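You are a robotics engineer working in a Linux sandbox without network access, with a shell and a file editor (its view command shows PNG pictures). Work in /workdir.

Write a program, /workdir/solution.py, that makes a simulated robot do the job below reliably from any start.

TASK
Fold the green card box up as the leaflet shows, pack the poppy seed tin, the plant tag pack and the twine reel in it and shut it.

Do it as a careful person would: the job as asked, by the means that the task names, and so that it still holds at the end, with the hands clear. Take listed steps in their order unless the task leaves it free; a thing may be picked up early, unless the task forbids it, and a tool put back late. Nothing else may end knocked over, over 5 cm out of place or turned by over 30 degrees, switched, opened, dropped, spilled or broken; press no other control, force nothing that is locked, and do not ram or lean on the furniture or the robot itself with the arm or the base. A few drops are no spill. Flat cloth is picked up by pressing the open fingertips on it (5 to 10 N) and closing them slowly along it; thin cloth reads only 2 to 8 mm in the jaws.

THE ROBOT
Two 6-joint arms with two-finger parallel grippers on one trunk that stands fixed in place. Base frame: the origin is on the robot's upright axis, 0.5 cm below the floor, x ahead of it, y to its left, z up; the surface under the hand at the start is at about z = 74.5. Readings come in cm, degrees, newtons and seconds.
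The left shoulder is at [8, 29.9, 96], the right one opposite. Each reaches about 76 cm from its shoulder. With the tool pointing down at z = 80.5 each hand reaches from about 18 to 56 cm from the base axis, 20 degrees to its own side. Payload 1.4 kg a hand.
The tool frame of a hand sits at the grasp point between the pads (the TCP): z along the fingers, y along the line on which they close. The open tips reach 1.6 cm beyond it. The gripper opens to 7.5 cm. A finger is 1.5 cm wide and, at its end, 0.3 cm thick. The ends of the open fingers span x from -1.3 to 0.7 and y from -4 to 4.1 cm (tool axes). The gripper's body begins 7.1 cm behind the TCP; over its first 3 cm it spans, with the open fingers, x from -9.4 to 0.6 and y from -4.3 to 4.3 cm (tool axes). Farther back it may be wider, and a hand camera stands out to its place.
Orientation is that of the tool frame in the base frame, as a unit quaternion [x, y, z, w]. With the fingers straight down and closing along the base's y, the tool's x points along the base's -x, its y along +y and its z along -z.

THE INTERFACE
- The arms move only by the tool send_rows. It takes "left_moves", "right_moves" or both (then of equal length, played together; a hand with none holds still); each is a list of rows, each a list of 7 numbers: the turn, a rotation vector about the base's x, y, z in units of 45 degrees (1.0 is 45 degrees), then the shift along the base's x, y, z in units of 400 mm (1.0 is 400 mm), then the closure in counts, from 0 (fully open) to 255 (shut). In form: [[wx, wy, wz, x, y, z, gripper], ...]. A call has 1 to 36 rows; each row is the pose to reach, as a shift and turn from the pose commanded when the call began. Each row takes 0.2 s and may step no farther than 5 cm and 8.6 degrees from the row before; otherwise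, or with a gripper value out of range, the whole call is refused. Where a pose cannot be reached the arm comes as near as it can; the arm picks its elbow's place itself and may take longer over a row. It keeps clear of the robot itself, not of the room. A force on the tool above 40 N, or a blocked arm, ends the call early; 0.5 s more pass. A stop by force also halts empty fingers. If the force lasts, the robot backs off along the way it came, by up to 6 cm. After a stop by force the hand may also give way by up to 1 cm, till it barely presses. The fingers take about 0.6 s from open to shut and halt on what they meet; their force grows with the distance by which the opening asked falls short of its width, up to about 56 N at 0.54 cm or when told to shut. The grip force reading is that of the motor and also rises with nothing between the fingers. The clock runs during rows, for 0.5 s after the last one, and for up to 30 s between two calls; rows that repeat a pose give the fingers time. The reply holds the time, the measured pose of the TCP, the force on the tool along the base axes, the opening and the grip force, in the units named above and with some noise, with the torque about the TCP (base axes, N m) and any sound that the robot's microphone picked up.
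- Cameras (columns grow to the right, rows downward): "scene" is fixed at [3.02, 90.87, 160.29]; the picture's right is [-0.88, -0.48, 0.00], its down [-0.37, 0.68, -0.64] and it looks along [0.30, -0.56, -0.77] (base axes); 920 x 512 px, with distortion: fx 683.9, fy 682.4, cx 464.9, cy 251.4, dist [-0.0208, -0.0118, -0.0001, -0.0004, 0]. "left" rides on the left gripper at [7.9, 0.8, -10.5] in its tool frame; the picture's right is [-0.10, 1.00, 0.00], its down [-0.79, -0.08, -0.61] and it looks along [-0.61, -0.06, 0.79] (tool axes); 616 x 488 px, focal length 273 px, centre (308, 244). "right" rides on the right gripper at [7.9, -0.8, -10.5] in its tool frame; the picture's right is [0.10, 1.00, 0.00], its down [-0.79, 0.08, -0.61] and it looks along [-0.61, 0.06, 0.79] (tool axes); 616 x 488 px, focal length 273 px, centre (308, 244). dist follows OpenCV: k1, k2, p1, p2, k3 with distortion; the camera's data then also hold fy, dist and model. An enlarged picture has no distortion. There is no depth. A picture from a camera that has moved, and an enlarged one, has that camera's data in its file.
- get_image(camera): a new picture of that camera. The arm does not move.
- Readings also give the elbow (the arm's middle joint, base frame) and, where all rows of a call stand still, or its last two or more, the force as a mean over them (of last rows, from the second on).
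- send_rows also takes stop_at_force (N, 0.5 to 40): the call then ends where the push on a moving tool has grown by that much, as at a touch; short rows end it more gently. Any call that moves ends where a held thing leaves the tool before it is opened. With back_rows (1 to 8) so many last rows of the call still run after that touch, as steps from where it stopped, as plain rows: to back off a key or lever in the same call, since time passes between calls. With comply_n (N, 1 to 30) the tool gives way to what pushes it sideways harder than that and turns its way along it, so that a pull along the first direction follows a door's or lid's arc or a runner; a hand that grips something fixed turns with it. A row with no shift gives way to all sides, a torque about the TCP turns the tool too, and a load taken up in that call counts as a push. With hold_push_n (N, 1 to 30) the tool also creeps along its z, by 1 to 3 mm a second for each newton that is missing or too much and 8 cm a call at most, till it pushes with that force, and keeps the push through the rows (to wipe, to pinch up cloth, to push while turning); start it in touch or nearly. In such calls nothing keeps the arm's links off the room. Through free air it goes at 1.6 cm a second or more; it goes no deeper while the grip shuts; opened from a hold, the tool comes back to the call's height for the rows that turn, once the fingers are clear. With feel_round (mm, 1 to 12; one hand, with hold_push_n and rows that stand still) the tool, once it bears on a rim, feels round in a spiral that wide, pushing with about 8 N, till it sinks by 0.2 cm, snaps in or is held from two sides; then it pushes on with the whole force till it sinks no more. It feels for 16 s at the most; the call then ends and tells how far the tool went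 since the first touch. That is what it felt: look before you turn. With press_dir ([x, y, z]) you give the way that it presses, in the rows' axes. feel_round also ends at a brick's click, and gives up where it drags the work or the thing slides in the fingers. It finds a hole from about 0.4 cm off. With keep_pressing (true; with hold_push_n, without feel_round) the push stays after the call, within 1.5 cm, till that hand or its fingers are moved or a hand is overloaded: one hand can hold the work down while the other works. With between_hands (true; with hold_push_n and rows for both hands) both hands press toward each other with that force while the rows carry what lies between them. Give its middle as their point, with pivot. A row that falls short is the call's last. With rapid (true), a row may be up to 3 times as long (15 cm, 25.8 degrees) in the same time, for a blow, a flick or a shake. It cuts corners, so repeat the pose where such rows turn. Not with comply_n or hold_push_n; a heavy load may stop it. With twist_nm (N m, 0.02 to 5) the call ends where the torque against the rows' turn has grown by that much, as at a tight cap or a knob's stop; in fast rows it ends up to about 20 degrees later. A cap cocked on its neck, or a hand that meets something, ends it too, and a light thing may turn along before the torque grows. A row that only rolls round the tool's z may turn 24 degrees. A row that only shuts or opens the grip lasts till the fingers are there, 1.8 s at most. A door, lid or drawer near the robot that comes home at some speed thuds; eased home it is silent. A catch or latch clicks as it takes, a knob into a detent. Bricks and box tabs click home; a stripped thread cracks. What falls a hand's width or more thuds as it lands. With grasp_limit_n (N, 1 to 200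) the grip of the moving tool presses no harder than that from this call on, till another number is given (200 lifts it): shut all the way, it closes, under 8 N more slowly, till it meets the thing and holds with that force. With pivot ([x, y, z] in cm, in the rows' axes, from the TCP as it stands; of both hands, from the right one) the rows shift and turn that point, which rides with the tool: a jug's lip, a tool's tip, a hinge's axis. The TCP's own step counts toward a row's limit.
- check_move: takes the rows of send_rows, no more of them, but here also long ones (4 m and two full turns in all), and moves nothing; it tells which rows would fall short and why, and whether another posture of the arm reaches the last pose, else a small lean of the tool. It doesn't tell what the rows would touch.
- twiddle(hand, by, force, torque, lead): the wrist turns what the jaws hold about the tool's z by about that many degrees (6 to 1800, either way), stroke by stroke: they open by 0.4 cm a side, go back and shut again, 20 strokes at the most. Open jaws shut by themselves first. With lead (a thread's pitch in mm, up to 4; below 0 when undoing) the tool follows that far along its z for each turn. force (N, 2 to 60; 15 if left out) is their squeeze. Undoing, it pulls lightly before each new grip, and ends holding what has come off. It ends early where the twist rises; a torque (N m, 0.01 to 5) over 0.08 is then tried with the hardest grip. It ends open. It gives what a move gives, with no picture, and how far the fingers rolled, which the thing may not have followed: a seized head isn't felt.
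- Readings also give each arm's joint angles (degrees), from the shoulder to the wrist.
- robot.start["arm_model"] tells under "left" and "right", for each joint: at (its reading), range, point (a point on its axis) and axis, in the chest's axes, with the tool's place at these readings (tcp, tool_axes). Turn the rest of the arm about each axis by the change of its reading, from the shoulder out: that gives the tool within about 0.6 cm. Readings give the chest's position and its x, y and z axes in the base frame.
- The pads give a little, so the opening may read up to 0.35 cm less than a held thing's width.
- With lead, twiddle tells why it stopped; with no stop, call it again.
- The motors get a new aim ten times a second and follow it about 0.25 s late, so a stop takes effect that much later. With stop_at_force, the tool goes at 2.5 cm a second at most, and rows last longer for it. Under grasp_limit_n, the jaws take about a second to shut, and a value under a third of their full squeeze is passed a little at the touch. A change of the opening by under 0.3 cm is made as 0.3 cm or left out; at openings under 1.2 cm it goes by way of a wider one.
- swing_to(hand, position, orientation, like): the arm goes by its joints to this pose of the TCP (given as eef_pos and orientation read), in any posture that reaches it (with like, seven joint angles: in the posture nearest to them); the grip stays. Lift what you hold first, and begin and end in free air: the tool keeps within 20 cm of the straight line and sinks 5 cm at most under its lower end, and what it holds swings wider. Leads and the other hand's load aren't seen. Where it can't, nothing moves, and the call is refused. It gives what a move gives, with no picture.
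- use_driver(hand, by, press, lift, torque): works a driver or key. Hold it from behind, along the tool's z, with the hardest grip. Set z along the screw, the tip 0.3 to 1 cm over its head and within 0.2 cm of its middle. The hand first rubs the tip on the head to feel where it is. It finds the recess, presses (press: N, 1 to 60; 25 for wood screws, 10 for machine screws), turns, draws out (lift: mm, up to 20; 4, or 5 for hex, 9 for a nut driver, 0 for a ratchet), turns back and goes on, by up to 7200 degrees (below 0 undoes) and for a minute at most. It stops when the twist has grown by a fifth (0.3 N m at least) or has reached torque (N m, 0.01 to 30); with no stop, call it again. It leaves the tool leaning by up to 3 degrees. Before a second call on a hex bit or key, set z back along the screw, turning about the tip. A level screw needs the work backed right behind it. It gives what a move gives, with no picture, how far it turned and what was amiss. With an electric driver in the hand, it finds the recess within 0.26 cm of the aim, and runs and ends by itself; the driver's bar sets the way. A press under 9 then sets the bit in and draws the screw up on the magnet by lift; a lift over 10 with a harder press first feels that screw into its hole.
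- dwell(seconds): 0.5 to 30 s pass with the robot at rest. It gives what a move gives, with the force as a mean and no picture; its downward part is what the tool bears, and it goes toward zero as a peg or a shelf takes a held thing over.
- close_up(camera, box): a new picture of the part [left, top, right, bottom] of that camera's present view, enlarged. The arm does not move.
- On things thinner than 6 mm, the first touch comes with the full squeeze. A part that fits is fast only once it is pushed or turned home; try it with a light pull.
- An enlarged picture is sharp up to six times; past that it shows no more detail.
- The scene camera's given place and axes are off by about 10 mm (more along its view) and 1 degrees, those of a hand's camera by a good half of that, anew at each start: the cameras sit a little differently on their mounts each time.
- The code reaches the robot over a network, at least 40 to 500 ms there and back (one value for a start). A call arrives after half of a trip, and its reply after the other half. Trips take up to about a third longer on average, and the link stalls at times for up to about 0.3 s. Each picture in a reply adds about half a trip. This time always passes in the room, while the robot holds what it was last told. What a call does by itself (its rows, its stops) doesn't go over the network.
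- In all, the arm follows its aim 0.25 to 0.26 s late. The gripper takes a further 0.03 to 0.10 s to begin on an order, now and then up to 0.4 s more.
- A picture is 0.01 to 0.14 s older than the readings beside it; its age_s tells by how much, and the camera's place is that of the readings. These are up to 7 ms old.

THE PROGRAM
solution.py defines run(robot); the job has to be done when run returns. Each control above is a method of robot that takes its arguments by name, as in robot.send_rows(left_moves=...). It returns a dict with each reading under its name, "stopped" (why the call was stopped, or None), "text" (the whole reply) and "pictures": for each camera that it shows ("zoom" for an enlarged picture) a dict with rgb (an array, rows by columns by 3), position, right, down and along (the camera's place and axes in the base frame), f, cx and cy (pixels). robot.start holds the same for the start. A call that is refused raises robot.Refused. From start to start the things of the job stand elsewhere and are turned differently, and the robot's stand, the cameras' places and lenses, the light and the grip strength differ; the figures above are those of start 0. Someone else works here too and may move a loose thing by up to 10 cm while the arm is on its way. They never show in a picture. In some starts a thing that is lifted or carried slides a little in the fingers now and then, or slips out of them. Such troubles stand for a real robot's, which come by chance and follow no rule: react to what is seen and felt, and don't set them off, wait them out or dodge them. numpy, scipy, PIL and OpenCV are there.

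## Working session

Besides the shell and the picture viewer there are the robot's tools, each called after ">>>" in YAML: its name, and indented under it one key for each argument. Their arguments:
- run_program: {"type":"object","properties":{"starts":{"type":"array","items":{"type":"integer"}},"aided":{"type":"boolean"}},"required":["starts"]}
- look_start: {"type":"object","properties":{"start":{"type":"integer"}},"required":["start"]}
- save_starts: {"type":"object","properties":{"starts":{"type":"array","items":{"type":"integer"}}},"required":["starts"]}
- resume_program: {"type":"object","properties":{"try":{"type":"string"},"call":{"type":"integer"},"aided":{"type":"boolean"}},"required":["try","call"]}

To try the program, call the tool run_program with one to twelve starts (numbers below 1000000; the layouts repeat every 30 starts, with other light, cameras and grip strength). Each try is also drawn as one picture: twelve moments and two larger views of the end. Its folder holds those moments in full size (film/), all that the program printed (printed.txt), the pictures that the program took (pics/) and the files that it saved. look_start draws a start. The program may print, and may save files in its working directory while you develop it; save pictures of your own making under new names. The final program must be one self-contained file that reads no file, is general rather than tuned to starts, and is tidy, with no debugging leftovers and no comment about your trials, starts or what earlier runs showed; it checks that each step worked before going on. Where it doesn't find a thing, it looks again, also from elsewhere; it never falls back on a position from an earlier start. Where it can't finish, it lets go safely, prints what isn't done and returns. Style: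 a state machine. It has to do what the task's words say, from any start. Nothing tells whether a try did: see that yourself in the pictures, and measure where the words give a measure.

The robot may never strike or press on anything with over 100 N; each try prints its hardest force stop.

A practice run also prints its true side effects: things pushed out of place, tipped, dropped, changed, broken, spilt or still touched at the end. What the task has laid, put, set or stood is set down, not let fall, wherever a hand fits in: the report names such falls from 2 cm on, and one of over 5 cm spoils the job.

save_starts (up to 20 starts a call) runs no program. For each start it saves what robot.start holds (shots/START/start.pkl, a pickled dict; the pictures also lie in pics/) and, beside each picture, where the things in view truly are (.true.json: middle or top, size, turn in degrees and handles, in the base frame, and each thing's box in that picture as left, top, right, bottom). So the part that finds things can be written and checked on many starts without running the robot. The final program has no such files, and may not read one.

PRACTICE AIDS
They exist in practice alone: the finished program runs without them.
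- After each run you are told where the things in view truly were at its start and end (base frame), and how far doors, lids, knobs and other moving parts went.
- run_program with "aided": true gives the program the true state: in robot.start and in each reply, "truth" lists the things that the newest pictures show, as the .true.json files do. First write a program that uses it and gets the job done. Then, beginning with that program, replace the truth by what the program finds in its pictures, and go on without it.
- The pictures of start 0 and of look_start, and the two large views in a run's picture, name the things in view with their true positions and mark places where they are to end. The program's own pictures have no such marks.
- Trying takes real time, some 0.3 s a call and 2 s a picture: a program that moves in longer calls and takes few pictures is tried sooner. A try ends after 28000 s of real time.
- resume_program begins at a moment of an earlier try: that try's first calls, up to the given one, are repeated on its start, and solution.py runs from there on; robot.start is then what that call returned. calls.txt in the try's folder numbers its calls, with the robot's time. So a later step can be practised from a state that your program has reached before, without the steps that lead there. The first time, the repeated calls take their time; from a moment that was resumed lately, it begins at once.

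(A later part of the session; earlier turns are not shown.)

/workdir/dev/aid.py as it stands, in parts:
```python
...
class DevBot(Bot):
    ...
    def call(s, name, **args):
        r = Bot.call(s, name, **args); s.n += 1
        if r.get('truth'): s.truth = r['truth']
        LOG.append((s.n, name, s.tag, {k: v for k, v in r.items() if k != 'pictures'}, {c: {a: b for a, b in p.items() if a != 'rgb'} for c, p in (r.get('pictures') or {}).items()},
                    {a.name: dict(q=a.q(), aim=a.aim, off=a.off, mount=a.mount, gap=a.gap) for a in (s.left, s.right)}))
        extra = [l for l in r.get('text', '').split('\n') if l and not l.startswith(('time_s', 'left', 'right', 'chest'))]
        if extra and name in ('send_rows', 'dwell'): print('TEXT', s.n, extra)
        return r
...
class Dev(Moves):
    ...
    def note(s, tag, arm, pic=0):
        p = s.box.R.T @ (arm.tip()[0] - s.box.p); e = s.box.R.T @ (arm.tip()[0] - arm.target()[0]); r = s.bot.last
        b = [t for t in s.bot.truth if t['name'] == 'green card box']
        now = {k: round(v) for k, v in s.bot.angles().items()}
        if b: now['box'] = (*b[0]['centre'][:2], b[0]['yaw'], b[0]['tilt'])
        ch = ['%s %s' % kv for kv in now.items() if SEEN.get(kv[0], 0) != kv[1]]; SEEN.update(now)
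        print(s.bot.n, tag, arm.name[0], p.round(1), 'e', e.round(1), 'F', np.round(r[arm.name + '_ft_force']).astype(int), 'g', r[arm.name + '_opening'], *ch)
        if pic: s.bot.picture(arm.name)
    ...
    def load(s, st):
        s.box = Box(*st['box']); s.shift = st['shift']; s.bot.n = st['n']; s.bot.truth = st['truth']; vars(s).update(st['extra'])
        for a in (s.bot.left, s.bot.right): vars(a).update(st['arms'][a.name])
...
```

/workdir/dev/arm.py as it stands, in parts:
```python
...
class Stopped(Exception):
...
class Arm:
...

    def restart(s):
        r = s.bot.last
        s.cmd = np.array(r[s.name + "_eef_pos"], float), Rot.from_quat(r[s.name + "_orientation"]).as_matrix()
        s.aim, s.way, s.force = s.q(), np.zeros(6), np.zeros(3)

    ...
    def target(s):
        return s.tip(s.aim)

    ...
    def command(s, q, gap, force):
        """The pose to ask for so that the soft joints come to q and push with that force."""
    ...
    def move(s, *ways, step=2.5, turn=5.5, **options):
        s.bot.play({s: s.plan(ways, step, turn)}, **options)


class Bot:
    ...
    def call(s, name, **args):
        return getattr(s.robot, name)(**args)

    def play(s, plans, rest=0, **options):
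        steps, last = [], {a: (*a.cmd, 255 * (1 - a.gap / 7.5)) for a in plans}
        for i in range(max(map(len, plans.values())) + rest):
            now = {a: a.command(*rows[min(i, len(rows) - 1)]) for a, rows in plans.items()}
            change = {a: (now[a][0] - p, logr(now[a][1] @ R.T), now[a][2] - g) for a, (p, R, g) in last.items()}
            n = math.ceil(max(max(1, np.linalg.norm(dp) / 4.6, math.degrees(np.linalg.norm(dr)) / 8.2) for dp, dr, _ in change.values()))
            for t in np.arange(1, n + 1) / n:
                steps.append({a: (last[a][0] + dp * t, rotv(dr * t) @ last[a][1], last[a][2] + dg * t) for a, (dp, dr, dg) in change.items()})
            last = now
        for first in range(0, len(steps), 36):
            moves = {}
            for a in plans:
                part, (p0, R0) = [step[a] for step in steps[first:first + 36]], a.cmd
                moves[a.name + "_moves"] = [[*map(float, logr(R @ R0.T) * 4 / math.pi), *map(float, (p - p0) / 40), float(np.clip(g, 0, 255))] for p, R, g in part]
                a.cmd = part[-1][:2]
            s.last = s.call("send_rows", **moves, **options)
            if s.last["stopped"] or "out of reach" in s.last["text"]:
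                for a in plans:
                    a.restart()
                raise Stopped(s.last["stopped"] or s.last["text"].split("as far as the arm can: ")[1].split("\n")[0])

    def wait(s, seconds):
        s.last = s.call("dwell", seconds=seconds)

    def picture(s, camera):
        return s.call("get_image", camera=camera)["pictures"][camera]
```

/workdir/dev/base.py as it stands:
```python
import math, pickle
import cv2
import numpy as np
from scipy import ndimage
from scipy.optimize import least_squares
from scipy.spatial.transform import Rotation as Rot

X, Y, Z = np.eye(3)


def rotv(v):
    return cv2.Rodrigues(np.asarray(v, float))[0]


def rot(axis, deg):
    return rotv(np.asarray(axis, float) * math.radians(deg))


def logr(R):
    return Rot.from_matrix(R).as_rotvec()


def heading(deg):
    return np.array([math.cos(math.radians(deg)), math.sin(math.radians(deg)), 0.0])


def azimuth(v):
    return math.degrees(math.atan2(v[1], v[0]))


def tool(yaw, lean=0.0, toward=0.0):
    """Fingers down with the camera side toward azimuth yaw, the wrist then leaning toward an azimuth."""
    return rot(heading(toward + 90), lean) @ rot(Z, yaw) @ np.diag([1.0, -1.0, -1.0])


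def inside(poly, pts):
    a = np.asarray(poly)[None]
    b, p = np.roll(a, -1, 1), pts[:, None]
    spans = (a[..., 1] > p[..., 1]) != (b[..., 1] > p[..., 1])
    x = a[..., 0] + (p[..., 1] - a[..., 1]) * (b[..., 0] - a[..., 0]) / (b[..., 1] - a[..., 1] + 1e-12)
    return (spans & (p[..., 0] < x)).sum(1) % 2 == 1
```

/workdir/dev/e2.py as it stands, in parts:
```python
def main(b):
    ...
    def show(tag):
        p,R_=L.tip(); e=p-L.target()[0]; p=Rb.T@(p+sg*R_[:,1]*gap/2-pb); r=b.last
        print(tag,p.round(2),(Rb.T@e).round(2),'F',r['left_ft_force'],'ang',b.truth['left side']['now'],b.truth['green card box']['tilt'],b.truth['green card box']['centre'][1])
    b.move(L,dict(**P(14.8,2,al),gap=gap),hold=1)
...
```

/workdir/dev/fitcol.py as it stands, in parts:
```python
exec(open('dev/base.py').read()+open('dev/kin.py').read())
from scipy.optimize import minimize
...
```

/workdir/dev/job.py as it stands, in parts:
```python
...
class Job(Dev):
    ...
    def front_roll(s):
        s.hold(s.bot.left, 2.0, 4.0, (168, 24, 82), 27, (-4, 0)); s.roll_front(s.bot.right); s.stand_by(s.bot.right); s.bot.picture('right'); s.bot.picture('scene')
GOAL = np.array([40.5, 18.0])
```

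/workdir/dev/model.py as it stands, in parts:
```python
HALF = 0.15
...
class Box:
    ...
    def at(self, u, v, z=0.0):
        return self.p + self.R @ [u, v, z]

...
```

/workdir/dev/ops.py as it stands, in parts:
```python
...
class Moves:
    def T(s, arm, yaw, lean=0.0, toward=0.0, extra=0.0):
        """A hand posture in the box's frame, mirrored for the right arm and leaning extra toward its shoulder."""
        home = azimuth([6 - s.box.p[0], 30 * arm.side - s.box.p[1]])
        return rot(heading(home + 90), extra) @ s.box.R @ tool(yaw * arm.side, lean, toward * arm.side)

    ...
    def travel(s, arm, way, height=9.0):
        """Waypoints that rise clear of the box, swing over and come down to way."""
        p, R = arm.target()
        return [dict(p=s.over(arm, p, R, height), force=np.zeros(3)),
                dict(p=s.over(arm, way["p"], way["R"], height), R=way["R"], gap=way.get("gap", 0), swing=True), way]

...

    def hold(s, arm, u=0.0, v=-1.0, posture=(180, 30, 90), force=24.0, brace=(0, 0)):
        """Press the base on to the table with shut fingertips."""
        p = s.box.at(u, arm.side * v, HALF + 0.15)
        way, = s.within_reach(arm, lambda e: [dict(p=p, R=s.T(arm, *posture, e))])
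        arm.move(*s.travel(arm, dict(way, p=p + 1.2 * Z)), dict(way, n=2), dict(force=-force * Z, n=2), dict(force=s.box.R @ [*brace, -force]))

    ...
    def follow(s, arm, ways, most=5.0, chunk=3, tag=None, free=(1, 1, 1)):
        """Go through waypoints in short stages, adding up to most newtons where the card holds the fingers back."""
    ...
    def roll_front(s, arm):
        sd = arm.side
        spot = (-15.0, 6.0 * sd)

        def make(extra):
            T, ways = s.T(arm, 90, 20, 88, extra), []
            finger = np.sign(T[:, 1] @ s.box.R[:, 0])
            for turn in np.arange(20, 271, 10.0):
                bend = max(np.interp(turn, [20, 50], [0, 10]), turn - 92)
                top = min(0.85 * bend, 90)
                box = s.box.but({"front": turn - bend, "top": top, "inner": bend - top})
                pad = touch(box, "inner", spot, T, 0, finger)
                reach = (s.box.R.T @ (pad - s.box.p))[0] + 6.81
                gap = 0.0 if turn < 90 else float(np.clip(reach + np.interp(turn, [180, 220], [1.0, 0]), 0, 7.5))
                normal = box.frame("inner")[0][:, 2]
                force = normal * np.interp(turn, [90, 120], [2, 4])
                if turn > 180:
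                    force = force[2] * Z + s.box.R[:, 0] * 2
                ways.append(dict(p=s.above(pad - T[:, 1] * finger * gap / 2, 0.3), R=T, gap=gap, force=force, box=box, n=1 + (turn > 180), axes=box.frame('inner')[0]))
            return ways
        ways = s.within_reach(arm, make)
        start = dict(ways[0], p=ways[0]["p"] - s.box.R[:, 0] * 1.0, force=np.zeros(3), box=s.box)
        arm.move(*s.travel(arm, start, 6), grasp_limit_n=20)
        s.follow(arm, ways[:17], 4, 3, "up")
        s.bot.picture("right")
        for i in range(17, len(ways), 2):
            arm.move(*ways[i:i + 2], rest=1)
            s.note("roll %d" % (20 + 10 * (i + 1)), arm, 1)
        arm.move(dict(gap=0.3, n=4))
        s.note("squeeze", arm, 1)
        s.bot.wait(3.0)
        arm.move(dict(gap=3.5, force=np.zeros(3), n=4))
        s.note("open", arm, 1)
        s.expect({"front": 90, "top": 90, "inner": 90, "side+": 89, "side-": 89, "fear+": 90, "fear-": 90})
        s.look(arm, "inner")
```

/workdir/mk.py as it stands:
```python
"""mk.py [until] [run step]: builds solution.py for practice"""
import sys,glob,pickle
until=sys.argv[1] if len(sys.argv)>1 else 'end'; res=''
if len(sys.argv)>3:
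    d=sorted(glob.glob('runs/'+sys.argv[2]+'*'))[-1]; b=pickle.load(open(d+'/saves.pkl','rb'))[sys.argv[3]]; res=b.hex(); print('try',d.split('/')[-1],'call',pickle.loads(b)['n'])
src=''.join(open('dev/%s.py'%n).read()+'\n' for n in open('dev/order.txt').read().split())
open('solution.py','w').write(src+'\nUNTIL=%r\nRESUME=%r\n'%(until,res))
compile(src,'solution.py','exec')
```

>>> resume_program:
  try: "032_start21"
  call: 109
  aided: true

```text
start 21: the program ran to its end; ended at 247 s after 33 calls; force stops 0; side effects: swap box is still touched; swap box inner is still touched; picture: runs/035_start21/film.png
truly, at the start (base frame, cm): green card box middle [43.7, 16.5, 74.0], turned -91.0 degrees; poppy seed tin middle [30.1, -10.3, 75.3], turned -90.0 degrees; green card box inside top [43.9, 16.5, 74.2], turned -91.0 degrees; plant tag pack middle [38.7, -10.3, 75.1], turned -86.0 degrees; twine reel middle [47.2, -10.2, 75.2], turned -90.0 degrees; green card box wall top middle [32.0, 16.7, 74.0], turned to -0.0 degrees (shut 90.0, open 0.0); green card box inner wall middle [29.4, 16.7, 74.0], turned to 0.0 degrees (shut 90.0, open 0.0); green card box front wall middle [34.7, 16.7, 74.0], turned to -0.0 degrees (shut 90.0, open 0.0); green card box right front ear middle [34.3, 4.7, 74.0], turned to -0.0 degrees (shut 90.0, open 0.0); green card box right side middle [43.6, 4.5, 74.0], turned to 0.0 degrees (shut 90.0, open 0.0); green card box left front ear middle [34.7, 28.7, 74.0], turned to -0.0 degrees (shut 90.0, open 0.0); goods tray middle [38.7, -10.3, 74.4], turned -90.0 degrees; green card box left side middle [43.9, 28.6, 74.0], turned to 0.0 degrees (shut 90.0, open 0.0); green card box back wall middle [52.8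, 16.4, 74.0], turned to -0.0 degrees (shut 90.0, open 0.0); green card box right back ear middle [52.6, 4.4, 74.0], turned to 0.0 degrees (shut 90.0, open 0.0); green card box left back ear middle [52.9, 28.4, 74.0], turned to 0.0 degrees (shut 90.0, open 0.0)
truly, at the end (base frame, cm): green card box middle [41.2, 13.0, 74.0], turned -88.0 degrees; poppy seed tin middle [30.1, -10.3, 75.3], turned -90.0 degrees; green card box inside top [41.4, 13.0, 74.2], turned -88.0 degrees; plant tag pack middle [38.7, -10.3, 75.1], turned -86.0 degrees; twine reel middle [47.2, -10.2, 75.2], turned -90.0 degrees; green card box right front ear middle [37.7, 3.9, 76.7], turned to 150.1 degrees (shut 90.0, open 0.0); green card box left side middle [40.9, 23.4, 76.3], turned to 72.0 degrees (shut 90.0, open 0.0); green card box wall top middle [36.0, 12.8, 78.7], turned to 58.7 degrees (shut 90.0, open 0.0); green card box inner wall middle [38.6, 12.9, 79.2], turned to 9.8 degrees (shut 90.0, open 0.0); green card box front wall middle [35.1, 12.8, 76.3], turned to 103.2 degrees (shut 90.0, open 0.0); green card box left front ear middle [37.2, 21.9, 76.7], turned to 150.1 degrees (shut 90.0, open 0.0); green card box right side middle [41.6, 2.6, 76.3], turned to 72.0 degrees (shut 90.0, open 0.0); green card box back wall middle [50.3, 13.3, 74.0], turned to 0.0 degrees (shut 90.0, open 0.0); green card box left back ear middle [49.9, 23.7, 76.2], turned to -0.7 degrees (shut 90.0, open 0.0); green card box right back ear middle [50.5, 2.9, 76.3], turned to -0.6 degrees (shut 90.0, open 0.0); green card box lid middle [58.8, 13.6, 74.0], turned to -0.0 degrees (shut 90.0, open 0.0)
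truly, parts that move: green card box wall top turns from 90 (shut) to 0 (open) degrees: -0 at the start, -0 to 58.7 on the way, 58.7 at the end; green card box inner wall turns from 90 (shut) to 0 (open) degrees: 0 at the start, 0 to 12.1 on the way, 9.8 at the end; green card box front wall turns from 90 (shut) to 0 (open) degrees: -0 at the start, -0 to 103.6 on the way, 103.2 at the end; green card box right front ear turns from 90 (shut) to 0 (open) degrees: -0 at the start, -0 to 150.1 on the way, 150.1 at the end; green card box right side turns from 90 (shut) to 0 (open) degrees: 0 at the start, 0 to 81.3 on the way, 72 at the end; green card box left front ear turns from 90 (shut) to 0 (open) degrees: -0 at the start, -0 to 150.1 on the way, 150.1 at the end; green card box left side turns from 90 (shut) to 0 (open) degrees: 0 at the start, 0 to 81.1 on the way, 72 at the end; green card box back wall turns from 90 (shut) to 0 (open) degrees: -0 at the start, -0.8 to -0 on the way, 0 at the end
== front_up 109 t 192.1
112 pinch l [-4.5  9.8  1.3] e [-0.3 -0.1 -0.3] F [0 0 2] g 0.22 side+ 81 fear+ 73 bear+ -1 side- 81 fear- 64 bear- -1 box (40.5, 13.0, -88.0, 0)
113 tilt l [-7.9 10.2  2.3] e [-1.4  0.2 -0.6] F [2 1 6] g 0.2 side+ 80 fear+ 78 front 50 top 1 side- 71 inner 1 back -1 box (36.4, 13.4, -86.0, 50)
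116 look l [-3.9  9.9  1.8] e [ 0.3 -0.   0.3] F [-3  0  1] g 2.5 side+ 81 fear+ 76 front 25 back 0 box (41.3, 13.0, -88.0, 0)
== front_roll 116 t 213.5
119 up[0. 0. 0.] r [-16.8  -5.8   1.5] e [-0.3  0.2  0.4] F [-5 -5  2] g 0.0 front 28 box (41.2, 13.0, -88.0, 0)
120 up[ 1.3  0.2 -0.7] r [-11.1  -5.7   7.2] e [0.5 0.3 0.2] F [-4 -3  1] g 0.0 side+ 77 inner 6 fear- 78 top 8 front 62 fear+ 81 side- 69
121 up[ 1.3  0.1 -1.2] r [-7.4 -5.8  8. ] e [-0.2  0.2 -0.4] F [-5 -2  1] g 1.3 side+ 76 fear- 90 top 7 front 89 fear+ 89
122 up[ 0.5 -0.3 -1.3] r [-7.1 -5.9  7.9] e [-0.9  0.1  0. ] F [-8 -3  4] g 3.2 side+ 75 fear- 105 inner 8 top 10 fear+ 113 front 95
123 up[ 0.1 -0.4 -0.3] r [-6.9 -5.9  7.8] e [-0.7  0.2 -0.1] F [-7 -3  3] g 3.2 side+ 74 fear- 108 top 11 fear+ 119 front 97
124 up[-0.2 -0.6  0.2] r [-6.1 -5.9  6.7] e [-0.6  0.1  0.3] F [-6 -2  6] g 4.54 fear- 120 side+ 71 inner 12 top 38 fear+ 129 front 100 side- 68
125 up[-0.5 -0.6  1.2] r [-5.8 -5.8  6.1] e [-0.5  0.2  0.9] F [-1  0 13] g 4.81 fear- 133 side+ 70 top 48 fear+ 132 front 101 side- 70
126 up[-1.4 -0.2  3.4] r [-5.8 -5.9  5.9] e [-0.5  0.1  0.7] F [-4 -1 13] g 4.81 fear- 134 top 49 fear+ 134
128 roll 200 r [-5.4 -5.9  5.7] e [-0.3  0.2  1.7] F [-5 -1 13] g 4.46 fear- 142 top 53 fear+ 143 front 103 side- 71
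130 roll 220 r [-4.8 -5.8  5.5] e [0.3 0.2 2.5] F [-7 -5 15] g 3.35 fear- 146 side+ 71 top 54 fear+ 147 front 104
132 roll 240 r [-4.5 -5.7  5.4] e [0.9 0.3 3.2] F [-3 -3 18] g 2.68 fear- 148 top 55 fear+ 148 side- 72
134 roll 260 r [-4.1 -5.5  5.5] e [1.8 0.5 3.7] F [ 0  0 11] g 1.57 side+ 72 inner 11 top 56 front 103
136 roll 280 r [-3.9 -5.5  5.5] e [2.4 0.5 3.8] F [-2 -2 11] g 1.12 fear- 149 top 57
138 squeeze r [-3.5 -5.4  5.5] e [2.7 0.6 3.8] F [ 1 -1  8] g 0.23 inner 10 top 58
141 open r [-5.  -5.4  5.4] e [1.2 0.6 3.7] F [ 0  0 12] g 3.46 fear- 150 top 59
142 look r [-5.  -5.4  5.4] e [1.2 0.6 3.7] F [ 0  0 12] g 3.46 fear+ 150
FAIL front_roll Stopped("{'front': 90, 'top': 90, 'inner': 90, 'side+': 89, 'side-': 89, 'fear+': 90, 'fear-': 90}")
```

```bash
cd /workdir && python3 - <<'E'
s=open('dev/ops.py').read()
s=s.replace('force=24.0, brace=(0, 0)):','force=24.0, brace=(0, 0), gap=0.0):').replace("[dict(p=p, R=s.T(arm, *posture, e))])\n        arm.move(*s.travel(arm, dict(way, p=p + 1.2","[dict(p=p, R=s.T(arm, *posture, e), gap=gap)])\n        arm.move(*s.travel(arm, dict(way, p=p + 1.2")
s=s.replace("p = s.box.at(u, arm.side * v, HALF + 0.15)","p = s.box.at(u, arm.side * v, HALF + 0.15 + gap / 2 * math.sin(math.radians(posture[1])))")
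s=s.replace('''        s.follow(arm, ways[:17], 4, 3, "up")
''','''        s.follow(arm, ways[:8], 4, 3, "up")
        other = s.other(arm)
        other.move(dict(p=other.target()[0] + s.box.R[:, 1] * sd * 1.1, gap=4.5, n=6), rest=3, grasp_limit_n=5)
        s.note("clamp", other)
        s.follow(arm, ways[8:17], 4, 3, "up")
''')
s=s.replace("spot = (-15.0, 6.0 * sd)","spot = (-15.3, 5.3 * sd)").replace("turn - 92)","turn - 90)")
open('dev/ops.py','w').write(s)
s=open('dev/job.py').read()
s=s.replace("s.hold(s.bot.left, 2.0, 4.0, (168, 24, 82), 27, (-4, 0)); s.roll","s.hold(s.bot.left, 4.5, 8.3, (168, 7, 258), 22, (-3, 0), 7.5); s.roll")
open('dev/job.py','w').write(s)
E
python3 mk.py end 035 front_roll; python3 dev/dry.py 40.5 13 2 front_up
```

```text
try 035_start21 call 116
front_up ikr 28.1 ikl 15.7 -far -5.5 l.finger/side+ 0.0 l.g/plate 1.4
front_roll ikl 17.7 -far -3.7 ikr 30.2 r.arm/plate 1.8 r.g/plate 1.8 r.finger/inner 0.1 l.finger/side+ 0.1 l.finger/bear+ 0.1 ghost/real 2.5 ghost/ghost 2.1 Larm/Rarm 2.7 r.finger/fear- 0.0 r.finger/front 0.1 r.finger/top 0.1
time 223
```

```bash
cd /workdir && sed -i 's/4.5, 8.3, (168, 7, 258)/4.5, 8.3, (173, 7, 263)/' dev/job.py; python3 mk.py end 035 front_roll; python3 dev/dry.py 40.5 13 2 front_roll
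```

```text
try 035_start21 call 116
front_roll ikl 17.7 -far -3.7 ikr 30.2 r.arm/plate 1.8 r.g/plate 1.8 r.finger/inner 0.1 l.finger/side+ 0.0 l.finger/bear+ 0.1 ghost/ghost 2.6 r.finger/fear- 0.0 ghost/real 2.9 r.finger/front 0.1 r.finger/top 0.1
time 223
```

>>> resume_program:
  try: "035_start21"
  call: 116
  aided: true

```text
start 21: the program ran to its end; ended at 226 s after 6 calls; force stops 0; side effects: swap box is still touched; swap box left back ear is still touched; swap box inner is still touched; picture: runs/036_start21/film.png
truly, at the start (base frame, cm): green card box middle [43.7, 16.5, 74.0], turned -91.0 degrees; poppy seed tin middle [30.1, -10.3, 75.3], turned -90.0 degrees; green card box inside top [43.9, 16.5, 74.2], turned -91.0 degrees; plant tag pack middle [38.7, -10.3, 75.1], turned -86.0 degrees; twine reel middle [47.2, -10.2, 75.2], turned -90.0 degrees; green card box wall top middle [32.0, 16.7, 74.0], turned to -0.0 degrees (shut 90.0, open 0.0); green card box inner wall middle [29.4, 16.7, 74.0], turned to 0.0 degrees (shut 90.0, open 0.0); green card box front wall middle [34.7, 16.7, 74.0], turned to -0.0 degrees (shut 90.0, open 0.0); green card box right front ear middle [34.3, 4.7, 74.0], turned to -0.0 degrees (shut 90.0, open 0.0); green card box right side middle [43.6, 4.5, 74.0], turned to 0.0 degrees (shut 90.0, open 0.0); green card box left front ear middle [34.7, 28.7, 74.0], turned to -0.0 degrees (shut 90.0, open 0.0); goods tray middle [38.7, -10.3, 74.4], turned -90.0 degrees; green card box left side middle [43.9, 28.6, 74.0], turned to 0.0 degrees (shut 90.0, open 0.0); green card box back wall middle [52.8, 16.4, 74.0], turned to -0.0 degrees (shut 90.0, open 0.0); green card box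 right back ear middle [52.6, 4.4, 74.0], turned to 0.0 degrees (shut 90.0, open 0.0); green card box left back ear middle [52.9, 28.4, 74.0], turned to 0.0 degrees (shut 90.0, open 0.0)
truly, at the end (base frame, cm): green card box middle [41.2, 13.0, 74.0], turned -88.0 degrees; poppy seed tin middle [30.1, -10.3, 75.3], turned -90.0 degrees; green card box inside top [41.4, 13.0, 74.2], turned -88.0 degrees; twine reel middle [47.2, -10.2, 75.2], turned -90.0 degrees; green card box left back ear middle [49.9, 23.0, 76.4], turned to 4.6 degrees (shut 90.0, open 0.0); green card box left side middle [40.9, 22.9, 76.4], turned to 82.2 degrees (shut 90.0, open 0.0); green card box inner wall middle [33.6, 12.7, 81.6], turned to 6.2 degrees (shut 90.0, open 0.0); green card box wall top middle [33.6, 12.7, 79.0], turned to 7.0 degrees (shut 90.0, open 0.0); green card box right front ear middle [34.9, 5.0, 77.3], turned to 84.8 degrees (shut 90.0, open 0.0); green card box back wall middle [50.3, 13.2, 74.0], turned to 0.0 degrees (shut 90.0, open 0.0); green card box front wall middle [34.1, 12.7, 76.4], turned to 78.4 degrees (shut 90.0, open 0.0); green card box left front ear middle [34.6, 19.8, 76.8], turned to 87.4 degrees (shut 90.0, open 0.0); green card box right side middle [41.6, 2.5, 76.2], turned to 69.0 degrees (shut 90.0, open 0.0); green card box left lid wing middle [58.7, 24.5, 74.0], turned to 0.0 degrees (shut 90.0, open 0.0); green card box lid middle [58.7, 13.5, 74.0], turned to -0.0 degrees (shut 90.0, open 0.0); green card box right back ear middle [50.5, 2.7, 76.2], turned to -0.6 degrees (shut 90.0, open 0.0)
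truly, parts that move: green card box wall top turns from 90 (shut) to 0 (open) degrees: -0 at the start, -0 to 7.4 on the way, 7 at the end; green card box inner wall turns from 90 (shut) to 0 (open) degrees: 0 at the start, 0 to 6.4 on the way, 6.2 at the end; green card box front wall turns from 90 (shut) to 0 (open) degrees: -0 at the start, -0 to 78.9 on the way, 78.4 at the end; green card box right front ear turns from 90 (shut) to 0 (open) degrees: -0 at the start, -0 to 85 on the way, 84.8 at the end; green card box right side turns from 90 (shut) to 0 (open) degrees: 0 at the start, 0 to 81.3 on the way, 69 at the end; green card box left front ear turns from 90 (shut) to 0 (open) degrees: -0 at the start, -0 to 87.4 on the way, 87.4 at the end; green card box left side turns from 90 (shut) to 0 (open) degrees: 0 at the start, 0 to 82.2 on the way, 82.2 at the end; green card box back wall turns from 90 (shut) to 0 (open) degrees: -0 at the start, -0.8 to -0 on the way, 0 at the end
== front_roll 116 t 213.5
119 up[0. 0. 0.] r [-16.6  -4.9   2.1] e [-0.2  0.4  0.3] F [-2 -1 -1] g 0.0 bear+ -1 side+ 81 inner 1 top 1 fear- 64 front 30 fear+ 76 side- 71 box (41.2, 13.0, -88.0, 0)
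120 up[ 0.7 -0.2 -0.2] r [-10.8  -4.9   7.7] e [0.8 0.4 0.4] F [-4 -3  0] g 0.0 side+ 76 inner 6 top 7 fear- 78 front 64 fear+ 82 side- 69
121 up[ 0.7 -0.3 -0.9] r [-8.3 -5.   8.3] e [-0.1  0.3 -0.2] F [-6 -3  0] g 0.0 fear- 85 front 79 fear+ 86
FAIL front_roll Stopped('row 3 (row 3: the arm would meet the other arm; short by 0.3 cm and 0.0 degrees)')
```

```bash
cd /workdir && python3 dev/why.py 036; cat dev/why.py | head -20; python3 -c "
import numpy as np; np.set_printoptions(suppress=True,precision=1); print(np.load('dev/spheres.npy'))"
```

```text
left [13.7 58.3 69.9 57.1 93.1  7.5] elbow [ 29.8  24.2 109.9] j4 [52.1 18.8 99.4] j5 [51.4 18.9 92.1] tcp [45.8 20.6 75.9] cam [38.1 20.7 88. ] [0.3, 3.8, 24.4]
right [ 53.4  41.8  79.2  43.7  79.  -39.6] elbow [ 17.7 -14.3 115.7] j4 [ 32.    5.1 108.2] j5 [ 33.2   6.6 101.1] tcp [33.6  7.8 83.9] cam [34.2 -3.9 91.9] [-5.2, -2.9, -0.8]
cam finger 5.6 [35.4 14.7 92. ]
arm arm 5.1 [ 38.2  14.3 103.8]
import sys,glob
run_=sys.argv[1]
src=open('dev/dry.py').read(); sys.argv=['',37,18,0]
exec(src[:src.index('RES={}')])
L=pickle.load(open(sorted(glob.glob('runs/'+run_+'*'))[-1]+'/log.pkl','rb')); r=[l for l in L if l[1]=='send_rows'][-1][3]
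np.set_printoptions(suppress=True,precision=1)
class F: start=r
b=Bot(F); H={a:hand(a,a.q(),a.gap) for a in (b.left,b.right)}
for a in H:
    p,T,P,_=fk(a.name,a.q(),True); print(a.name,a.q(),'elbow',P[2],'j4',P[3],'j5',P[4],'tcp',p,'cam',p+T@[8.6,0,-11.4],r[a.name+'_ft_force'])
for k1,P1 in H[b.left].items():
    for k2,P2 in H[b.right].items():
        d=cKDTree(P1).query(P2)[0]
        if d.min()<6: print(k1,k2,d.min().round(1),P2[d.argmin()])
[[  0.  -14.   -0.   -0.    3.5]
 [  0.   -7.2   0.2  -1.    4.2]
 [  0.   -0.    2.   -0.    4. ]
 [  0.   -0.   -1.7   0.2   3.6]
 [  1.  -19.8  -0.6   3.6   4.6]
 [  1.  -13.2   1.8   4.3   6.1]
 [  1.   -6.9   0.2   0.5   3.9]
 [  1.   -0.2   1.8  -0.5   3.7]
 [  1.   -0.2  -1.6   3.1   4.6]
 [  2.    0.3   0.4   4.6   3.5]
 [  2.    0.6  -0.8   6.3   3.6]
 [  2.   -3.9  -0.9  -0.5   4.2]
 [  2.   -0.3   1.1  -4.    3.5]
 [  3.   -3.9   0.3 -16.8   3.7]
 [  3.   -4.    0.  -12.9   2.9]
 [  3.   -2.6   1.8  -9.3   1.1]
 [  3.   -1.4  -2.8  -7.2   1.4]
 [  3.   -6.5   1.6  -8.6   0.5]
 [  3.   -6.9  -3.8  -6.4   1.3]
 [  3.   -1.5   1.   -4.8   1.8]
 [  3.   -0.5  -0.3  -1.5   0.9]
 [  3.   -0.   -0.1   0.8   0.9]
 [  3.    8.8  -0.7 -11.5   1.1]
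 [  3.    2.3   0.2 -12.7   1.3]]
```

View /workdir/runs/036_start21/film.png

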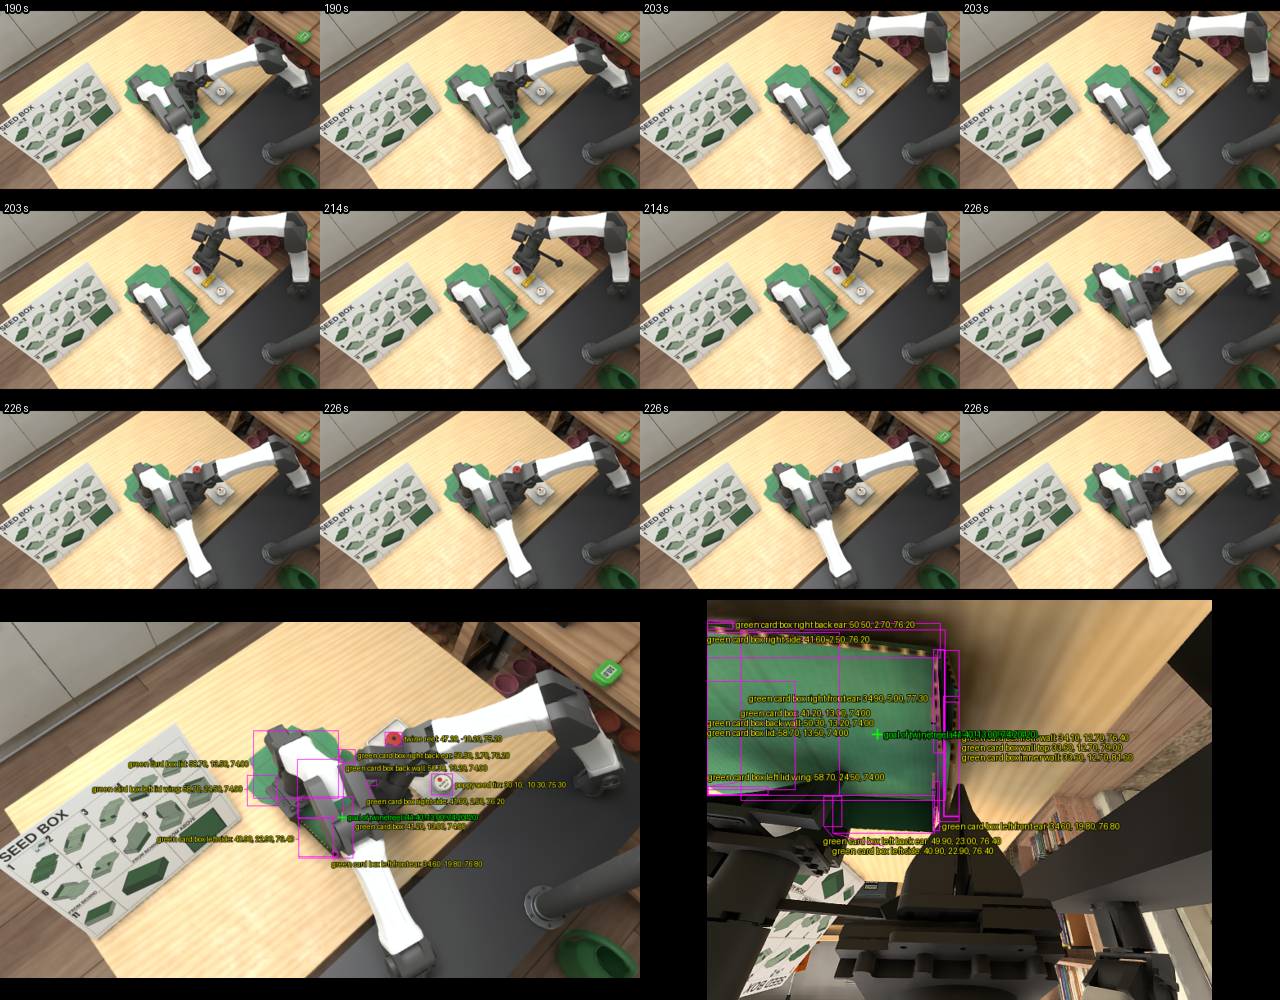

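```bash
cd /workdir && sed -i 's/s.T(arm, 90, 20, 88, extra)/s.T(arm, 90, 33, 90, extra)/' dev/ops.py; python3 mk.py end 035 front_roll; python3 dev/dry.py 40.5 13 2 front_roll
```

```text
try 035_start21 call 116
front_roll ikl 17.7 -far -3.7 ikr 30.2 r.body/plate 2.9 r.arm/plate 1.4 r.g/plate 1.4 r.finger/inner 0.1 l.finger/side+ 0.0 l.finger/bear+ 0.1 r.finger/fear- 0.1 r.finger/front 0.2 r.finger/top 0.2
time 223
```

>>> resume_program:
  try: "035_start21"
  call: 116
  aided: true

```text
start 21: the program ran to its end; ended at 237 s after 15 calls; force stops 0; side effects: swap box is still touched; swap box front is still touched; swap box inner is still touched; swap box left side is still touched; swap box left back ear is still touched; picture: runs/037_start21/film.png
truly, at the start (base frame, cm): green card box middle [43.7, 16.5, 74.0], turned -91.0 degrees; poppy seed tin middle [30.1, -10.3, 75.3], turned -90.0 degrees; green card box inside top [43.9, 16.5, 74.2], turned -91.0 degrees; plant tag pack middle [38.7, -10.3, 75.1], turned -86.0 degrees; twine reel middle [47.2, -10.2, 75.2], turned -90.0 degrees; green card box wall top middle [32.0, 16.7, 74.0], turned to -0.0 degrees (shut 90.0, open 0.0); green card box inner wall middle [29.4, 16.7, 74.0], turned to 0.0 degrees (shut 90.0, open 0.0); green card box front wall middle [34.7, 16.7, 74.0], turned to -0.0 degrees (shut 90.0, open 0.0); green card box right front ear middle [34.3, 4.7, 74.0], turned to -0.0 degrees (shut 90.0, open 0.0); green card box right side middle [43.6, 4.5, 74.0], turned to 0.0 degrees (shut 90.0, open 0.0); green card box left front ear middle [34.7, 28.7, 74.0], turned to -0.0 degrees (shut 90.0, open 0.0); goods tray middle [38.7, -10.3, 74.4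], turned -90.0 degrees; green card box left side middle [43.9, 28.6, 74.0], turned to 0.0 degrees (shut 90.0, open 0.0); green card box back wall middle [52.8, 16.4, 74.0], turned to -0.0 degrees (shut 90.0, open 0.0); green card box right back ear middle [52.6, 4.4, 74.0], turned to 0.0 degrees (shut 90.0, open 0.0); green card box left back ear middle [52.9, 28.4, 74.0], turned to 0.0 degrees (shut 90.0, open 0.0)
truly, at the end (base frame, cm): green card box middle [41.3, 12.9, 74.0], turned -88.0 degrees; poppy seed tin middle [30.1, -10.3, 75.3], turned -90.0 degrees; plant tag pack middle [38.7, -10.3, 75.1], turned -86.0 degrees; green card box right front ear middle [35.3, 5.8, 76.5], turned to 92.0 degrees (shut 90.0, open 0.0); green card box left back ear middle [49.9, 22.5, 76.4], turned to 5.7 degrees (shut 90.0, open 0.0); green card box left side middle [40.9, 22.5, 76.4], turned to 91.8 degrees (shut 90.0, open 0.0); green card box wall top middle [34.9, 12.7, 78.8], turned to 72.2 degrees (shut 90.0, open 0.0); green card box inner wall middle [36.8, 12.7, 77.2], turned to 65.8 degrees (shut 90.0, open 0.0); green card box front wall middle [34.6, 12.6, 76.4], turned to 89.6 degrees (shut 90.0, open 0.0); green card box right side middle [41.6, 3.1, 76.4], turned to 87.5 degrees (shut 90.0, open 0.0); green card box back wall middle [50.3, 13.2, 74.0], turned to 0.0 degrees (shut 90.0, open 0.0); green card box left front ear middle [34.7, 19.3, 76.3], turned to 89.6 degrees (shut 90.0, open 0.0); green card box left lid wing middle [58.7, 24.5, 74.0], turned to 0.0 degrees (shut 90.0, open 0.0); green card box lid middle [58.8, 13.5, 74.0], turned to -0.0 degrees (shut 90.0, open 0.0); green card box right back ear middle [50.6, 3.4, 76.4], turned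 to -0.6 degrees (shut 90.0, open 0.0); goods tray middle [38.7, -10.3, 74.4], turned -90.0 degrees
truly, parts that move: green card box wall top turns from 90 (shut) to 0 (open) degrees: -0 at the start, -0 to 72.2 on the way, 72.2 at the end; green card box inner wall turns from 90 (shut) to 0 (open) degrees: 0 at the start, 0 to 65.8 on the way, 65.8 at the end; green card box front wall turns from 90 (shut) to 0 (open) degrees: -0 at the start, -0 to 90.6 on the way, 89.6 at the end; green card box right front ear turns from 90 (shut) to 0 (open) degrees: -0 at the start, -0 to 104.4 on the way, 92 at the end; green card box right side turns from 90 (shut) to 0 (open) degrees: 0 at the start, 0 to 87.5 on the way, 87.5 at the end; green card box left front ear turns from 90 (shut) to 0 (open) degrees: -0 at the start, -0 to 90.1 on the way, 89.6 at the end; green card box left side turns from 90 (shut) to 0 (open) degrees: 0 at the start, 0 to 92 on the way, 91.8 at the end; green card box back wall turns from 90 (shut) to 0 (open) degrees: -0 at the start, -0 to -0 on the way, 0 at the end
== front_roll 116 t 213.5
119 up[0. 0. 0.] r [-16.5  -4.8   2.4] e [-0.2  0.5  0.4] F [-2 -2 -1] g 0.0 bear+ -1 side+ 81 inner 1 top 1 fear- 64 front 32 fear+ 76 side- 71 bear- -1 box (41.2, 13.0, -88.0, 0)
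120 up[ 1.1  0.1 -0.5] r [-11.   -5.2   7.3] e [ 0.6  0.1 -0. ] F [-4 -2  0] g 0.0 side+ 76 inner 6 fear- 78 top 7 front 64 fear+ 82 side- 69
121 up[ 0.3 -0.2 -1. ] r [-8.4 -5.4  8.2] e [-0.1 -0.1 -0.4] F [-5 -4  0] g 0.0 fear- 85 front 79 fear+ 86
122 clamp l [4.3 7.1 0.5] e [-0.2 -0.1 -0.3] F [ 2  4 24] g 5.36 bear+ 7 side+ 92 fear+ 89 box (41.2, 12.9, -88.0, 0)
123 up[0. 0. 0.] r [-7.2 -5.6  8.1] e [-0.7 -0.3 -0.3] F [-8 -4  2] g 2.56 bear+ 6 inner 10 fear- 94 top 13 front 91 fear+ 90
124 up[-0.3  0.2  0.4] r [-6.4 -5.6  7.1] e [-0.7 -0.3 -0.1] F [-6 -2  4] g 4.21 fear- 104 inner 13 top 44 side- 74 box (41.3, 12.9, -88.0, 0)
125 up[-0.7  0.5  1. ] r [-6.4 -5.5  5.2] e [-1.1 -0.2 -0. ] F [-4 -1 10] g 5.11 fear- 102 top 68 inner 27 front 90 side- 86
127 roll 200 r [-4.7 -5.3  3.9] e [ 0.3 -0.  -0. ] F [-4 -2  5] g 4.46 fear- 94 inner 40 top 72 side- 87
129 roll 220 r [-5.  -5.3  3.8] e [-0. -0.  1.] F [-3 -2  9] g 3.62 fear- 93 inner 48
TEXT 131 ['stopped in row 5 (right hand): the held thing left the tool; the commanded pose is now the measured one']
FAIL front_roll Stopped('stopped in row 5 (right hand): the held thing left the tool; the commanded pose is now the measured one')
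```

```bash
cd /workdir && python3 - <<'E'
import pickle
L=pickle.load(open('runs/037_start21/log.pkl','rb'))
for l in L[-3:]:
    r=l[3]; print(l[0],l[1],r.get('left_ft_force'),r.get('right_opening'),r.get('right_gripper_force'),r.get('left_gripper_force'),r.get('stopped'))
s=open('dev/arm.py').read()
a=s.index('    def play('); b=s.index('    def wait(')
s=s[:a]+'''    def play(s, plans, rest=0, **options):
        """Send planned rows. Card that springs from between the fingers ends a call; the rest is then sent anew."""
        grips = {a: 255 * (1 - a.gap / 7.5) for a in plans}
        goals = [{a: a.command(*rows[min(i, len(rows) - 1)]) for a, rows in plans.items()} for i in range(max(map(len, plans.values())) + rest)]
        while goals:
            steps, last = [], {a: (*a.cmd, grips[a]) for a in plans}
            for now in goals:
                change = {a: (now[a][0] - p, logr(now[a][1] @ R.T), now[a][2] - g) for a, (p, R, g) in last.items()}
                n = math.ceil(max(max(1, np.linalg.norm(dp) / 4.6, math.degrees(np.linalg.norm(dr)) / 8.2) for dp, dr, _ in change.values()) - 1e-6)
                for t in np.arange(1, n + 1) / n:
                    steps.append({a: (last[a][0] + dp * t, rotv(dr * t) @ last[a][1], last[a][2] + dg * t) for a, (dp, dr, dg) in change.items()})
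                last = now
            moves, goals = {}, steps[36:]
            for a in plans:
                part, (p0, R0) = [step[a] for step in steps[:36]], a.cmd
                moves[a.name + "_moves"] = [[*map(float, logr(R @ R0.T) * 4 / math.pi), *map(float, (p - p0) / 40), float(np.clip(g, 0, 255))] for p, R, g in part]
                a.cmd, grips[a] = part[-1][:2], part[-1][2]
            s.last = s.call("send_rows", **moves, **options)
            why = s.last["stopped"] or ("out of reach" in s.last["text"] and s.last["text"].split("as far as the arm can: ")[-1].split("\\n")[0])
            row = why and re.search(r"row (\\d+).*left the tool", why)
            if row:
                goals = steps[min(int(row[1]), len(steps) - 1):]
                for a in plans:
                    a.cmd = a.measured()
            elif why:
                for a in plans:
                    a.restart()
                raise Stopped(why)

'''+s[b:]
s=s.replace('''    def restart(s):
        r = s.bot.last
        s.cmd = np.array(r[s.name + "_eef_pos"], float), Rot.from_quat(r[s.name + "_orientation"]).as_matrix()
''','''    def measured(s):
        r = s.bot.last
        return np.array(r[s.name + "_eef_pos"], float), Rot.from_quat(r[s.name + "_orientation"]).as_matrix()

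    def restart(s):
        s.cmd = s.measured()
''')
open('dev/arm.py','w').write(s)
s=open('dev/base.py').read().replace('import math, pickle','import math, pickle, re')
open('dev/base.py','w').write(s)
s=open('dev/ops.py').read().replace('(i + 1)), arm, 1)','(i + 1)), arm)').replace('ways[:8], 4, 3, "up"','ways[:8], 4, 3')
open('dev/ops.py','w').write(s)
E
python3 mk.py end 035 front_roll
```

```text
129 send_rows [2.9, 5.3, 23.9] 3.62 6.0 6.3 None
130 get_image None None None None None
131 send_rows [2.3, 1.2, 3.8] 2.63 3.7 4.9 stopped in row 5 (right hand): the held thing left the tool; the commanded pose is now the measured one
try 035_start21 call 116
```

>>> resume_program:
  try: "035_start21"
  call: 116
  aided: true

```text
start 21: the program ran to its end; ended at 251 s after 23 calls; force stops 0; side effects: swap box is still touched; swap box inner is still touched; swap box left back ear is still touched; picture: runs/038_start21/film.png
truly, at the start (base frame, cm): green card box middle [43.7, 16.5, 74.0], turned -91.0 degrees; poppy seed tin middle [30.1, -10.3, 75.3], turned -90.0 degrees; green card box inside top [43.9, 16.5, 74.2], turned -91.0 degrees; plant tag pack middle [38.7, -10.3, 75.1], turned -86.0 degrees; twine reel middle [47.2, -10.2, 75.2], turned -90.0 degrees; green card box wall top middle [32.0, 16.7, 74.0], turned to -0.0 degrees (shut 90.0, open 0.0); green card box inner wall middle [29.4, 16.7, 74.0], turned to 0.0 degrees (shut 90.0, open 0.0); green card box front wall middle [34.7, 16.7, 74.0], turned to -0.0 degrees (shut 90.0, open 0.0); green card box right front ear middle [34.3, 4.7, 74.0], turned to -0.0 degrees (shut 90.0, open 0.0); green card box right side middle [43.6, 4.5, 74.0], turned to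 0.0 degrees (shut 90.0, open 0.0); green card box left front ear middle [34.7, 28.7, 74.0], turned to -0.0 degrees (shut 90.0, open 0.0); goods tray middle [38.7, -10.3, 74.4], turned -90.0 degrees; green card box left side middle [43.9, 28.6, 74.0], turned to 0.0 degrees (shut 90.0, open 0.0); green card box back wall middle [52.8, 16.4, 74.0], turned to -0.0 degrees (shut 90.0, open 0.0); green card box right back ear middle [52.6, 4.4, 74.0], turned to 0.0 degrees (shut 90.0, open 0.0); green card box left back ear middle [52.9, 28.4, 74.0], turned to 0.0 degrees (shut 90.0, open 0.0)
truly, at the end (base frame, cm): green card box middle [41.9, 12.9, 74.0], turned -89.0 degrees; poppy seed tin middle [30.1, -10.3, 75.3], turned -90.0 degrees; plant tag pack middle [38.7, -10.3, 75.1], turned -86.0 degrees; twine reel middle [47.2, -10.2, 75.2], turned -90.0 degrees; green card box right front ear middle [35.7, 5.9, 76.5], turned to 89.2 degrees (shut 90.0, open 0.0); green card box left back ear middle [50.6, 22.5, 76.4], turned to 3.1 degrees (shut 90.0, open 0.0); green card box left side middle [41.6, 22.5, 76.4], turned to 91.5 degrees (shut 90.0, open 0.0); green card box inner wall middle [37.0, 12.8, 77.4], turned to 86.3 degrees (shut 90.0, open 0.0); green card box wall top middle [35.2, 12.7, 78.9], turned to 54.3 degrees (shut 90.0, open 0.0); green card box front wall middle [35.1, 12.7, 76.4], turned to 86.6 degrees (shut 90.0, open 0.0); green card box right side middle [42.1, 3.1, 76.4], turned to 87.1 degrees (shut 90.0, open 0.0); green card box back wall middle [50.9, 13.1, 74.0], turned to 0.0 degrees (shut 90.0, open 0.0); green card box left front ear middle [35.4, 19.4, 76.3], turned to 89.5 degrees (shut 90.0, open 0.0); green card box left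 lid wing middle [59.4, 24.3, 74.0], turned to 0.0 degrees (shut 90.0, open 0.0); green card box lid middle [59.4, 13.3, 74.0], turned to -0.0 degrees (shut 90.0, open 0.0); green card box right back ear middle [51.1, 3.3, 76.4], turned to -0.6 degrees (shut 90.0, open 0.0)
truly, parts that move: green card box wall top turns from 90 (shut) to 0 (open) degrees: -0 at the start, -0 to 72.1 on the way, 54.3 at the end; green card box inner wall turns from 90 (shut) to 0 (open) degrees: 0 at the start, 0 to 112.3 on the way, 86.3 at the end; green card box front wall turns from 90 (shut) to 0 (open) degrees: -0 at the start, -0 to 90.6 on the way, 86.6 at the end; green card box right front ear turns from 90 (shut) to 0 (open) degrees: -0 at the start, -0 to 104.4 on the way, 89.2 at the end; green card box right side turns from 90 (shut) to 0 (open) degrees: 0 at the start, 0 to 88.2 on the way, 87.1 at the end; green card box left front ear turns from 90 (shut) to 0 (open) degrees: -0 at the start, -0 to 90.1 on the way, 89.5 at the end; green card box left side turns from 90 (shut) to 0 (open) degrees: 0 at the start, 0 to 92 on the way, 91.5 at the end; green card box back wall turns from 90 (shut) to 0 (open) degrees: -0 at the start, -0 to -0 on the way, 0 at the end
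== front_roll 116 t 213.5
122 clamp l [4.3 7.1 0.5] e [-0.2 -0.1 -0.3] F [ 2  4 24] g 5.36 bear+ 7 side+ 92 inner 6 fear- 85 top 7 front 79 fear+ 89 side- 69 bear- -1 box (41.2, 12.9, -88.0, 0)
123 up[0. 0. 0.] r [-7.2 -5.6  8.1] e [-0.7 -0.3 -0.3] F [-8 -4  2] g 2.56 bear+ 6 inner 10 fear- 94 top 13 front 91 fear+ 90
124 up[-0.3  0.2  0.4] r [-6.4 -5.6  7.1] e [-0.7 -0.3 -0.1] F [-6 -2  4] g 4.21 fear- 104 inner 13 top 44 side- 74 box (41.3, 12.9, -88.0, 0)
125 up[-0.7  0.5  1. ] r [-6.4 -5.5  5.2] e [-1.1 -0.2 -0. ] F [-4 -1 10] g 5.11 fear- 102 top 68 inner 27 front 90 side- 86
127 roll 200 r [-4.7 -5.3  3.9] e [ 0.3 -0.  -0. ] F [-4 -2  5] g 4.46 fear- 94 inner 40 top 72 side- 87
128 roll 220 r [-5.  -5.3  3.8] e [-0. -0.  1.] F [-3 -2 10] g 3.62 fear- 93 inner 48
TEXT 129 ['stopped in row 5 (right hand): the held thing left the tool; the commanded pose is now the measured one']
130 roll 240 r [-5.6 -5.2  3.5] e [-0.2  0.1  1.5] F [-3 -2 12] g 2.63 fear- 92 bear+ 5 inner 66 side- 88
TEXT 131 ['stopped in row 5 (right hand): the held thing left the tool; the commanded pose is now the measured one']
132 roll 260 r [-6.1 -5.   2.9] e [-0.1  0.3  1.4] F [-2 -2  7] g 1.51 fear- 90 top 71 inner 96
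TEXT 133 ['stopped in row 3 (right hand): the held thing left the tool; the commanded pose is now the measured one']
134 roll 280 r [-5.8 -5.   2.8] e [0.5 0.3 1.4] F [1 1 5] g 1.03 bear+ 3 top 67 inner 109 box (41.8, 12.9, -88.0, 0)
135 squeeze r [-5.8 -5.   2.8] e [0.5 0.3 1.3] F [2 1 4] g 0.86 top 68 inner 112 box (41.9, 12.9, -88.0, 0)
138 open r [-5.3 -4.7  2.9] e [1.  0.6 1.5] F [1 0 2] g 3.47 fear- 89 inner 86 top 54 front 87 side- 87 box (41.9, 12.9, -89.0, 0)
139 look r [-5.3 -4.7  2.9] e [1.  0.6 1.5] F [1 0 2] g 3.47
FAIL front_roll Stopped("{'front': 90, 'top': 90, 'inner': 90, 'side+': 89, 'side-': 89, 'fear+': 90, 'fear-': 90}")
```

```bash
cd /workdir && python3 - <<'E'
s=open('dev/arm.py').read()
s=s.replace('''            steps, last = [], {a: (*a.cmd, grips[a]) for a in plans}''','''            steps, last = [], {a: (*a.cmd, grips[a]) for a in goals[0]}''')
s=s.replace('''        grips = {a: 255 * (1 - a.gap / 7.5) for a in plans}''','''        grips = {a: 255 * (1 - a.gap / 7.5) for a in (s.left, s.right)}''')
s=s.replace('''            for a in plans:
                part,''','''            for a in last:
                part,''')
s=s.replace('''                goals = steps[min(int(row[1]), len(steps) - 1):]
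                for a in plans:
                    a.cmd = a.measured()
            elif why:
                for a in plans:''','''                goals, options = [{a: step.get(a, (*a.cmd, grips[a])) for a in grips} for step in steps[min(int(row[1]), len(steps) - 1):]], {}
                for a in grips:
                    a.cmd = a.measured()
            elif why:
                for a in grips:''')
open('dev/arm.py','w').write(s)
s=open('dev/ops.py').read()
s=s.replace("force = force[2] * Z + s.box.R[:, 0] * 2","force = -np.interp(turn, [190, 230, 270], [5, 8, 10]) * Z + s.box.R[:, 0] * 2")
s=s.replace("arm.move(dict(gap=0.3, n=4))","arm.move(dict(gap=0.3, n=4))\n        s.note('sq0', arm)\n        arm.move(dict(force=-22 * Z, n=4))").replace("grasp_limit_n=20","grasp_limit_n=14")
s=s.replace('s.note("open", arm, 1)','').replace('ways[8:17], 4, 3, "up"','ways[8:17], 4, 3')
open('dev/ops.py','w').write(s)
s=open('dev/aid.py').read().replace("print('TEXT', s.n, extra)","print('TEXT', s.n, str(extra).replace('; the commanded pose is now the measured one', '').replace('the held thing left the tool', 'left'))")
open('dev/aid.py','w').write(s)
E
python3 mk.py end 035 front_roll
```

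```text
try 035_start21 call 116
```

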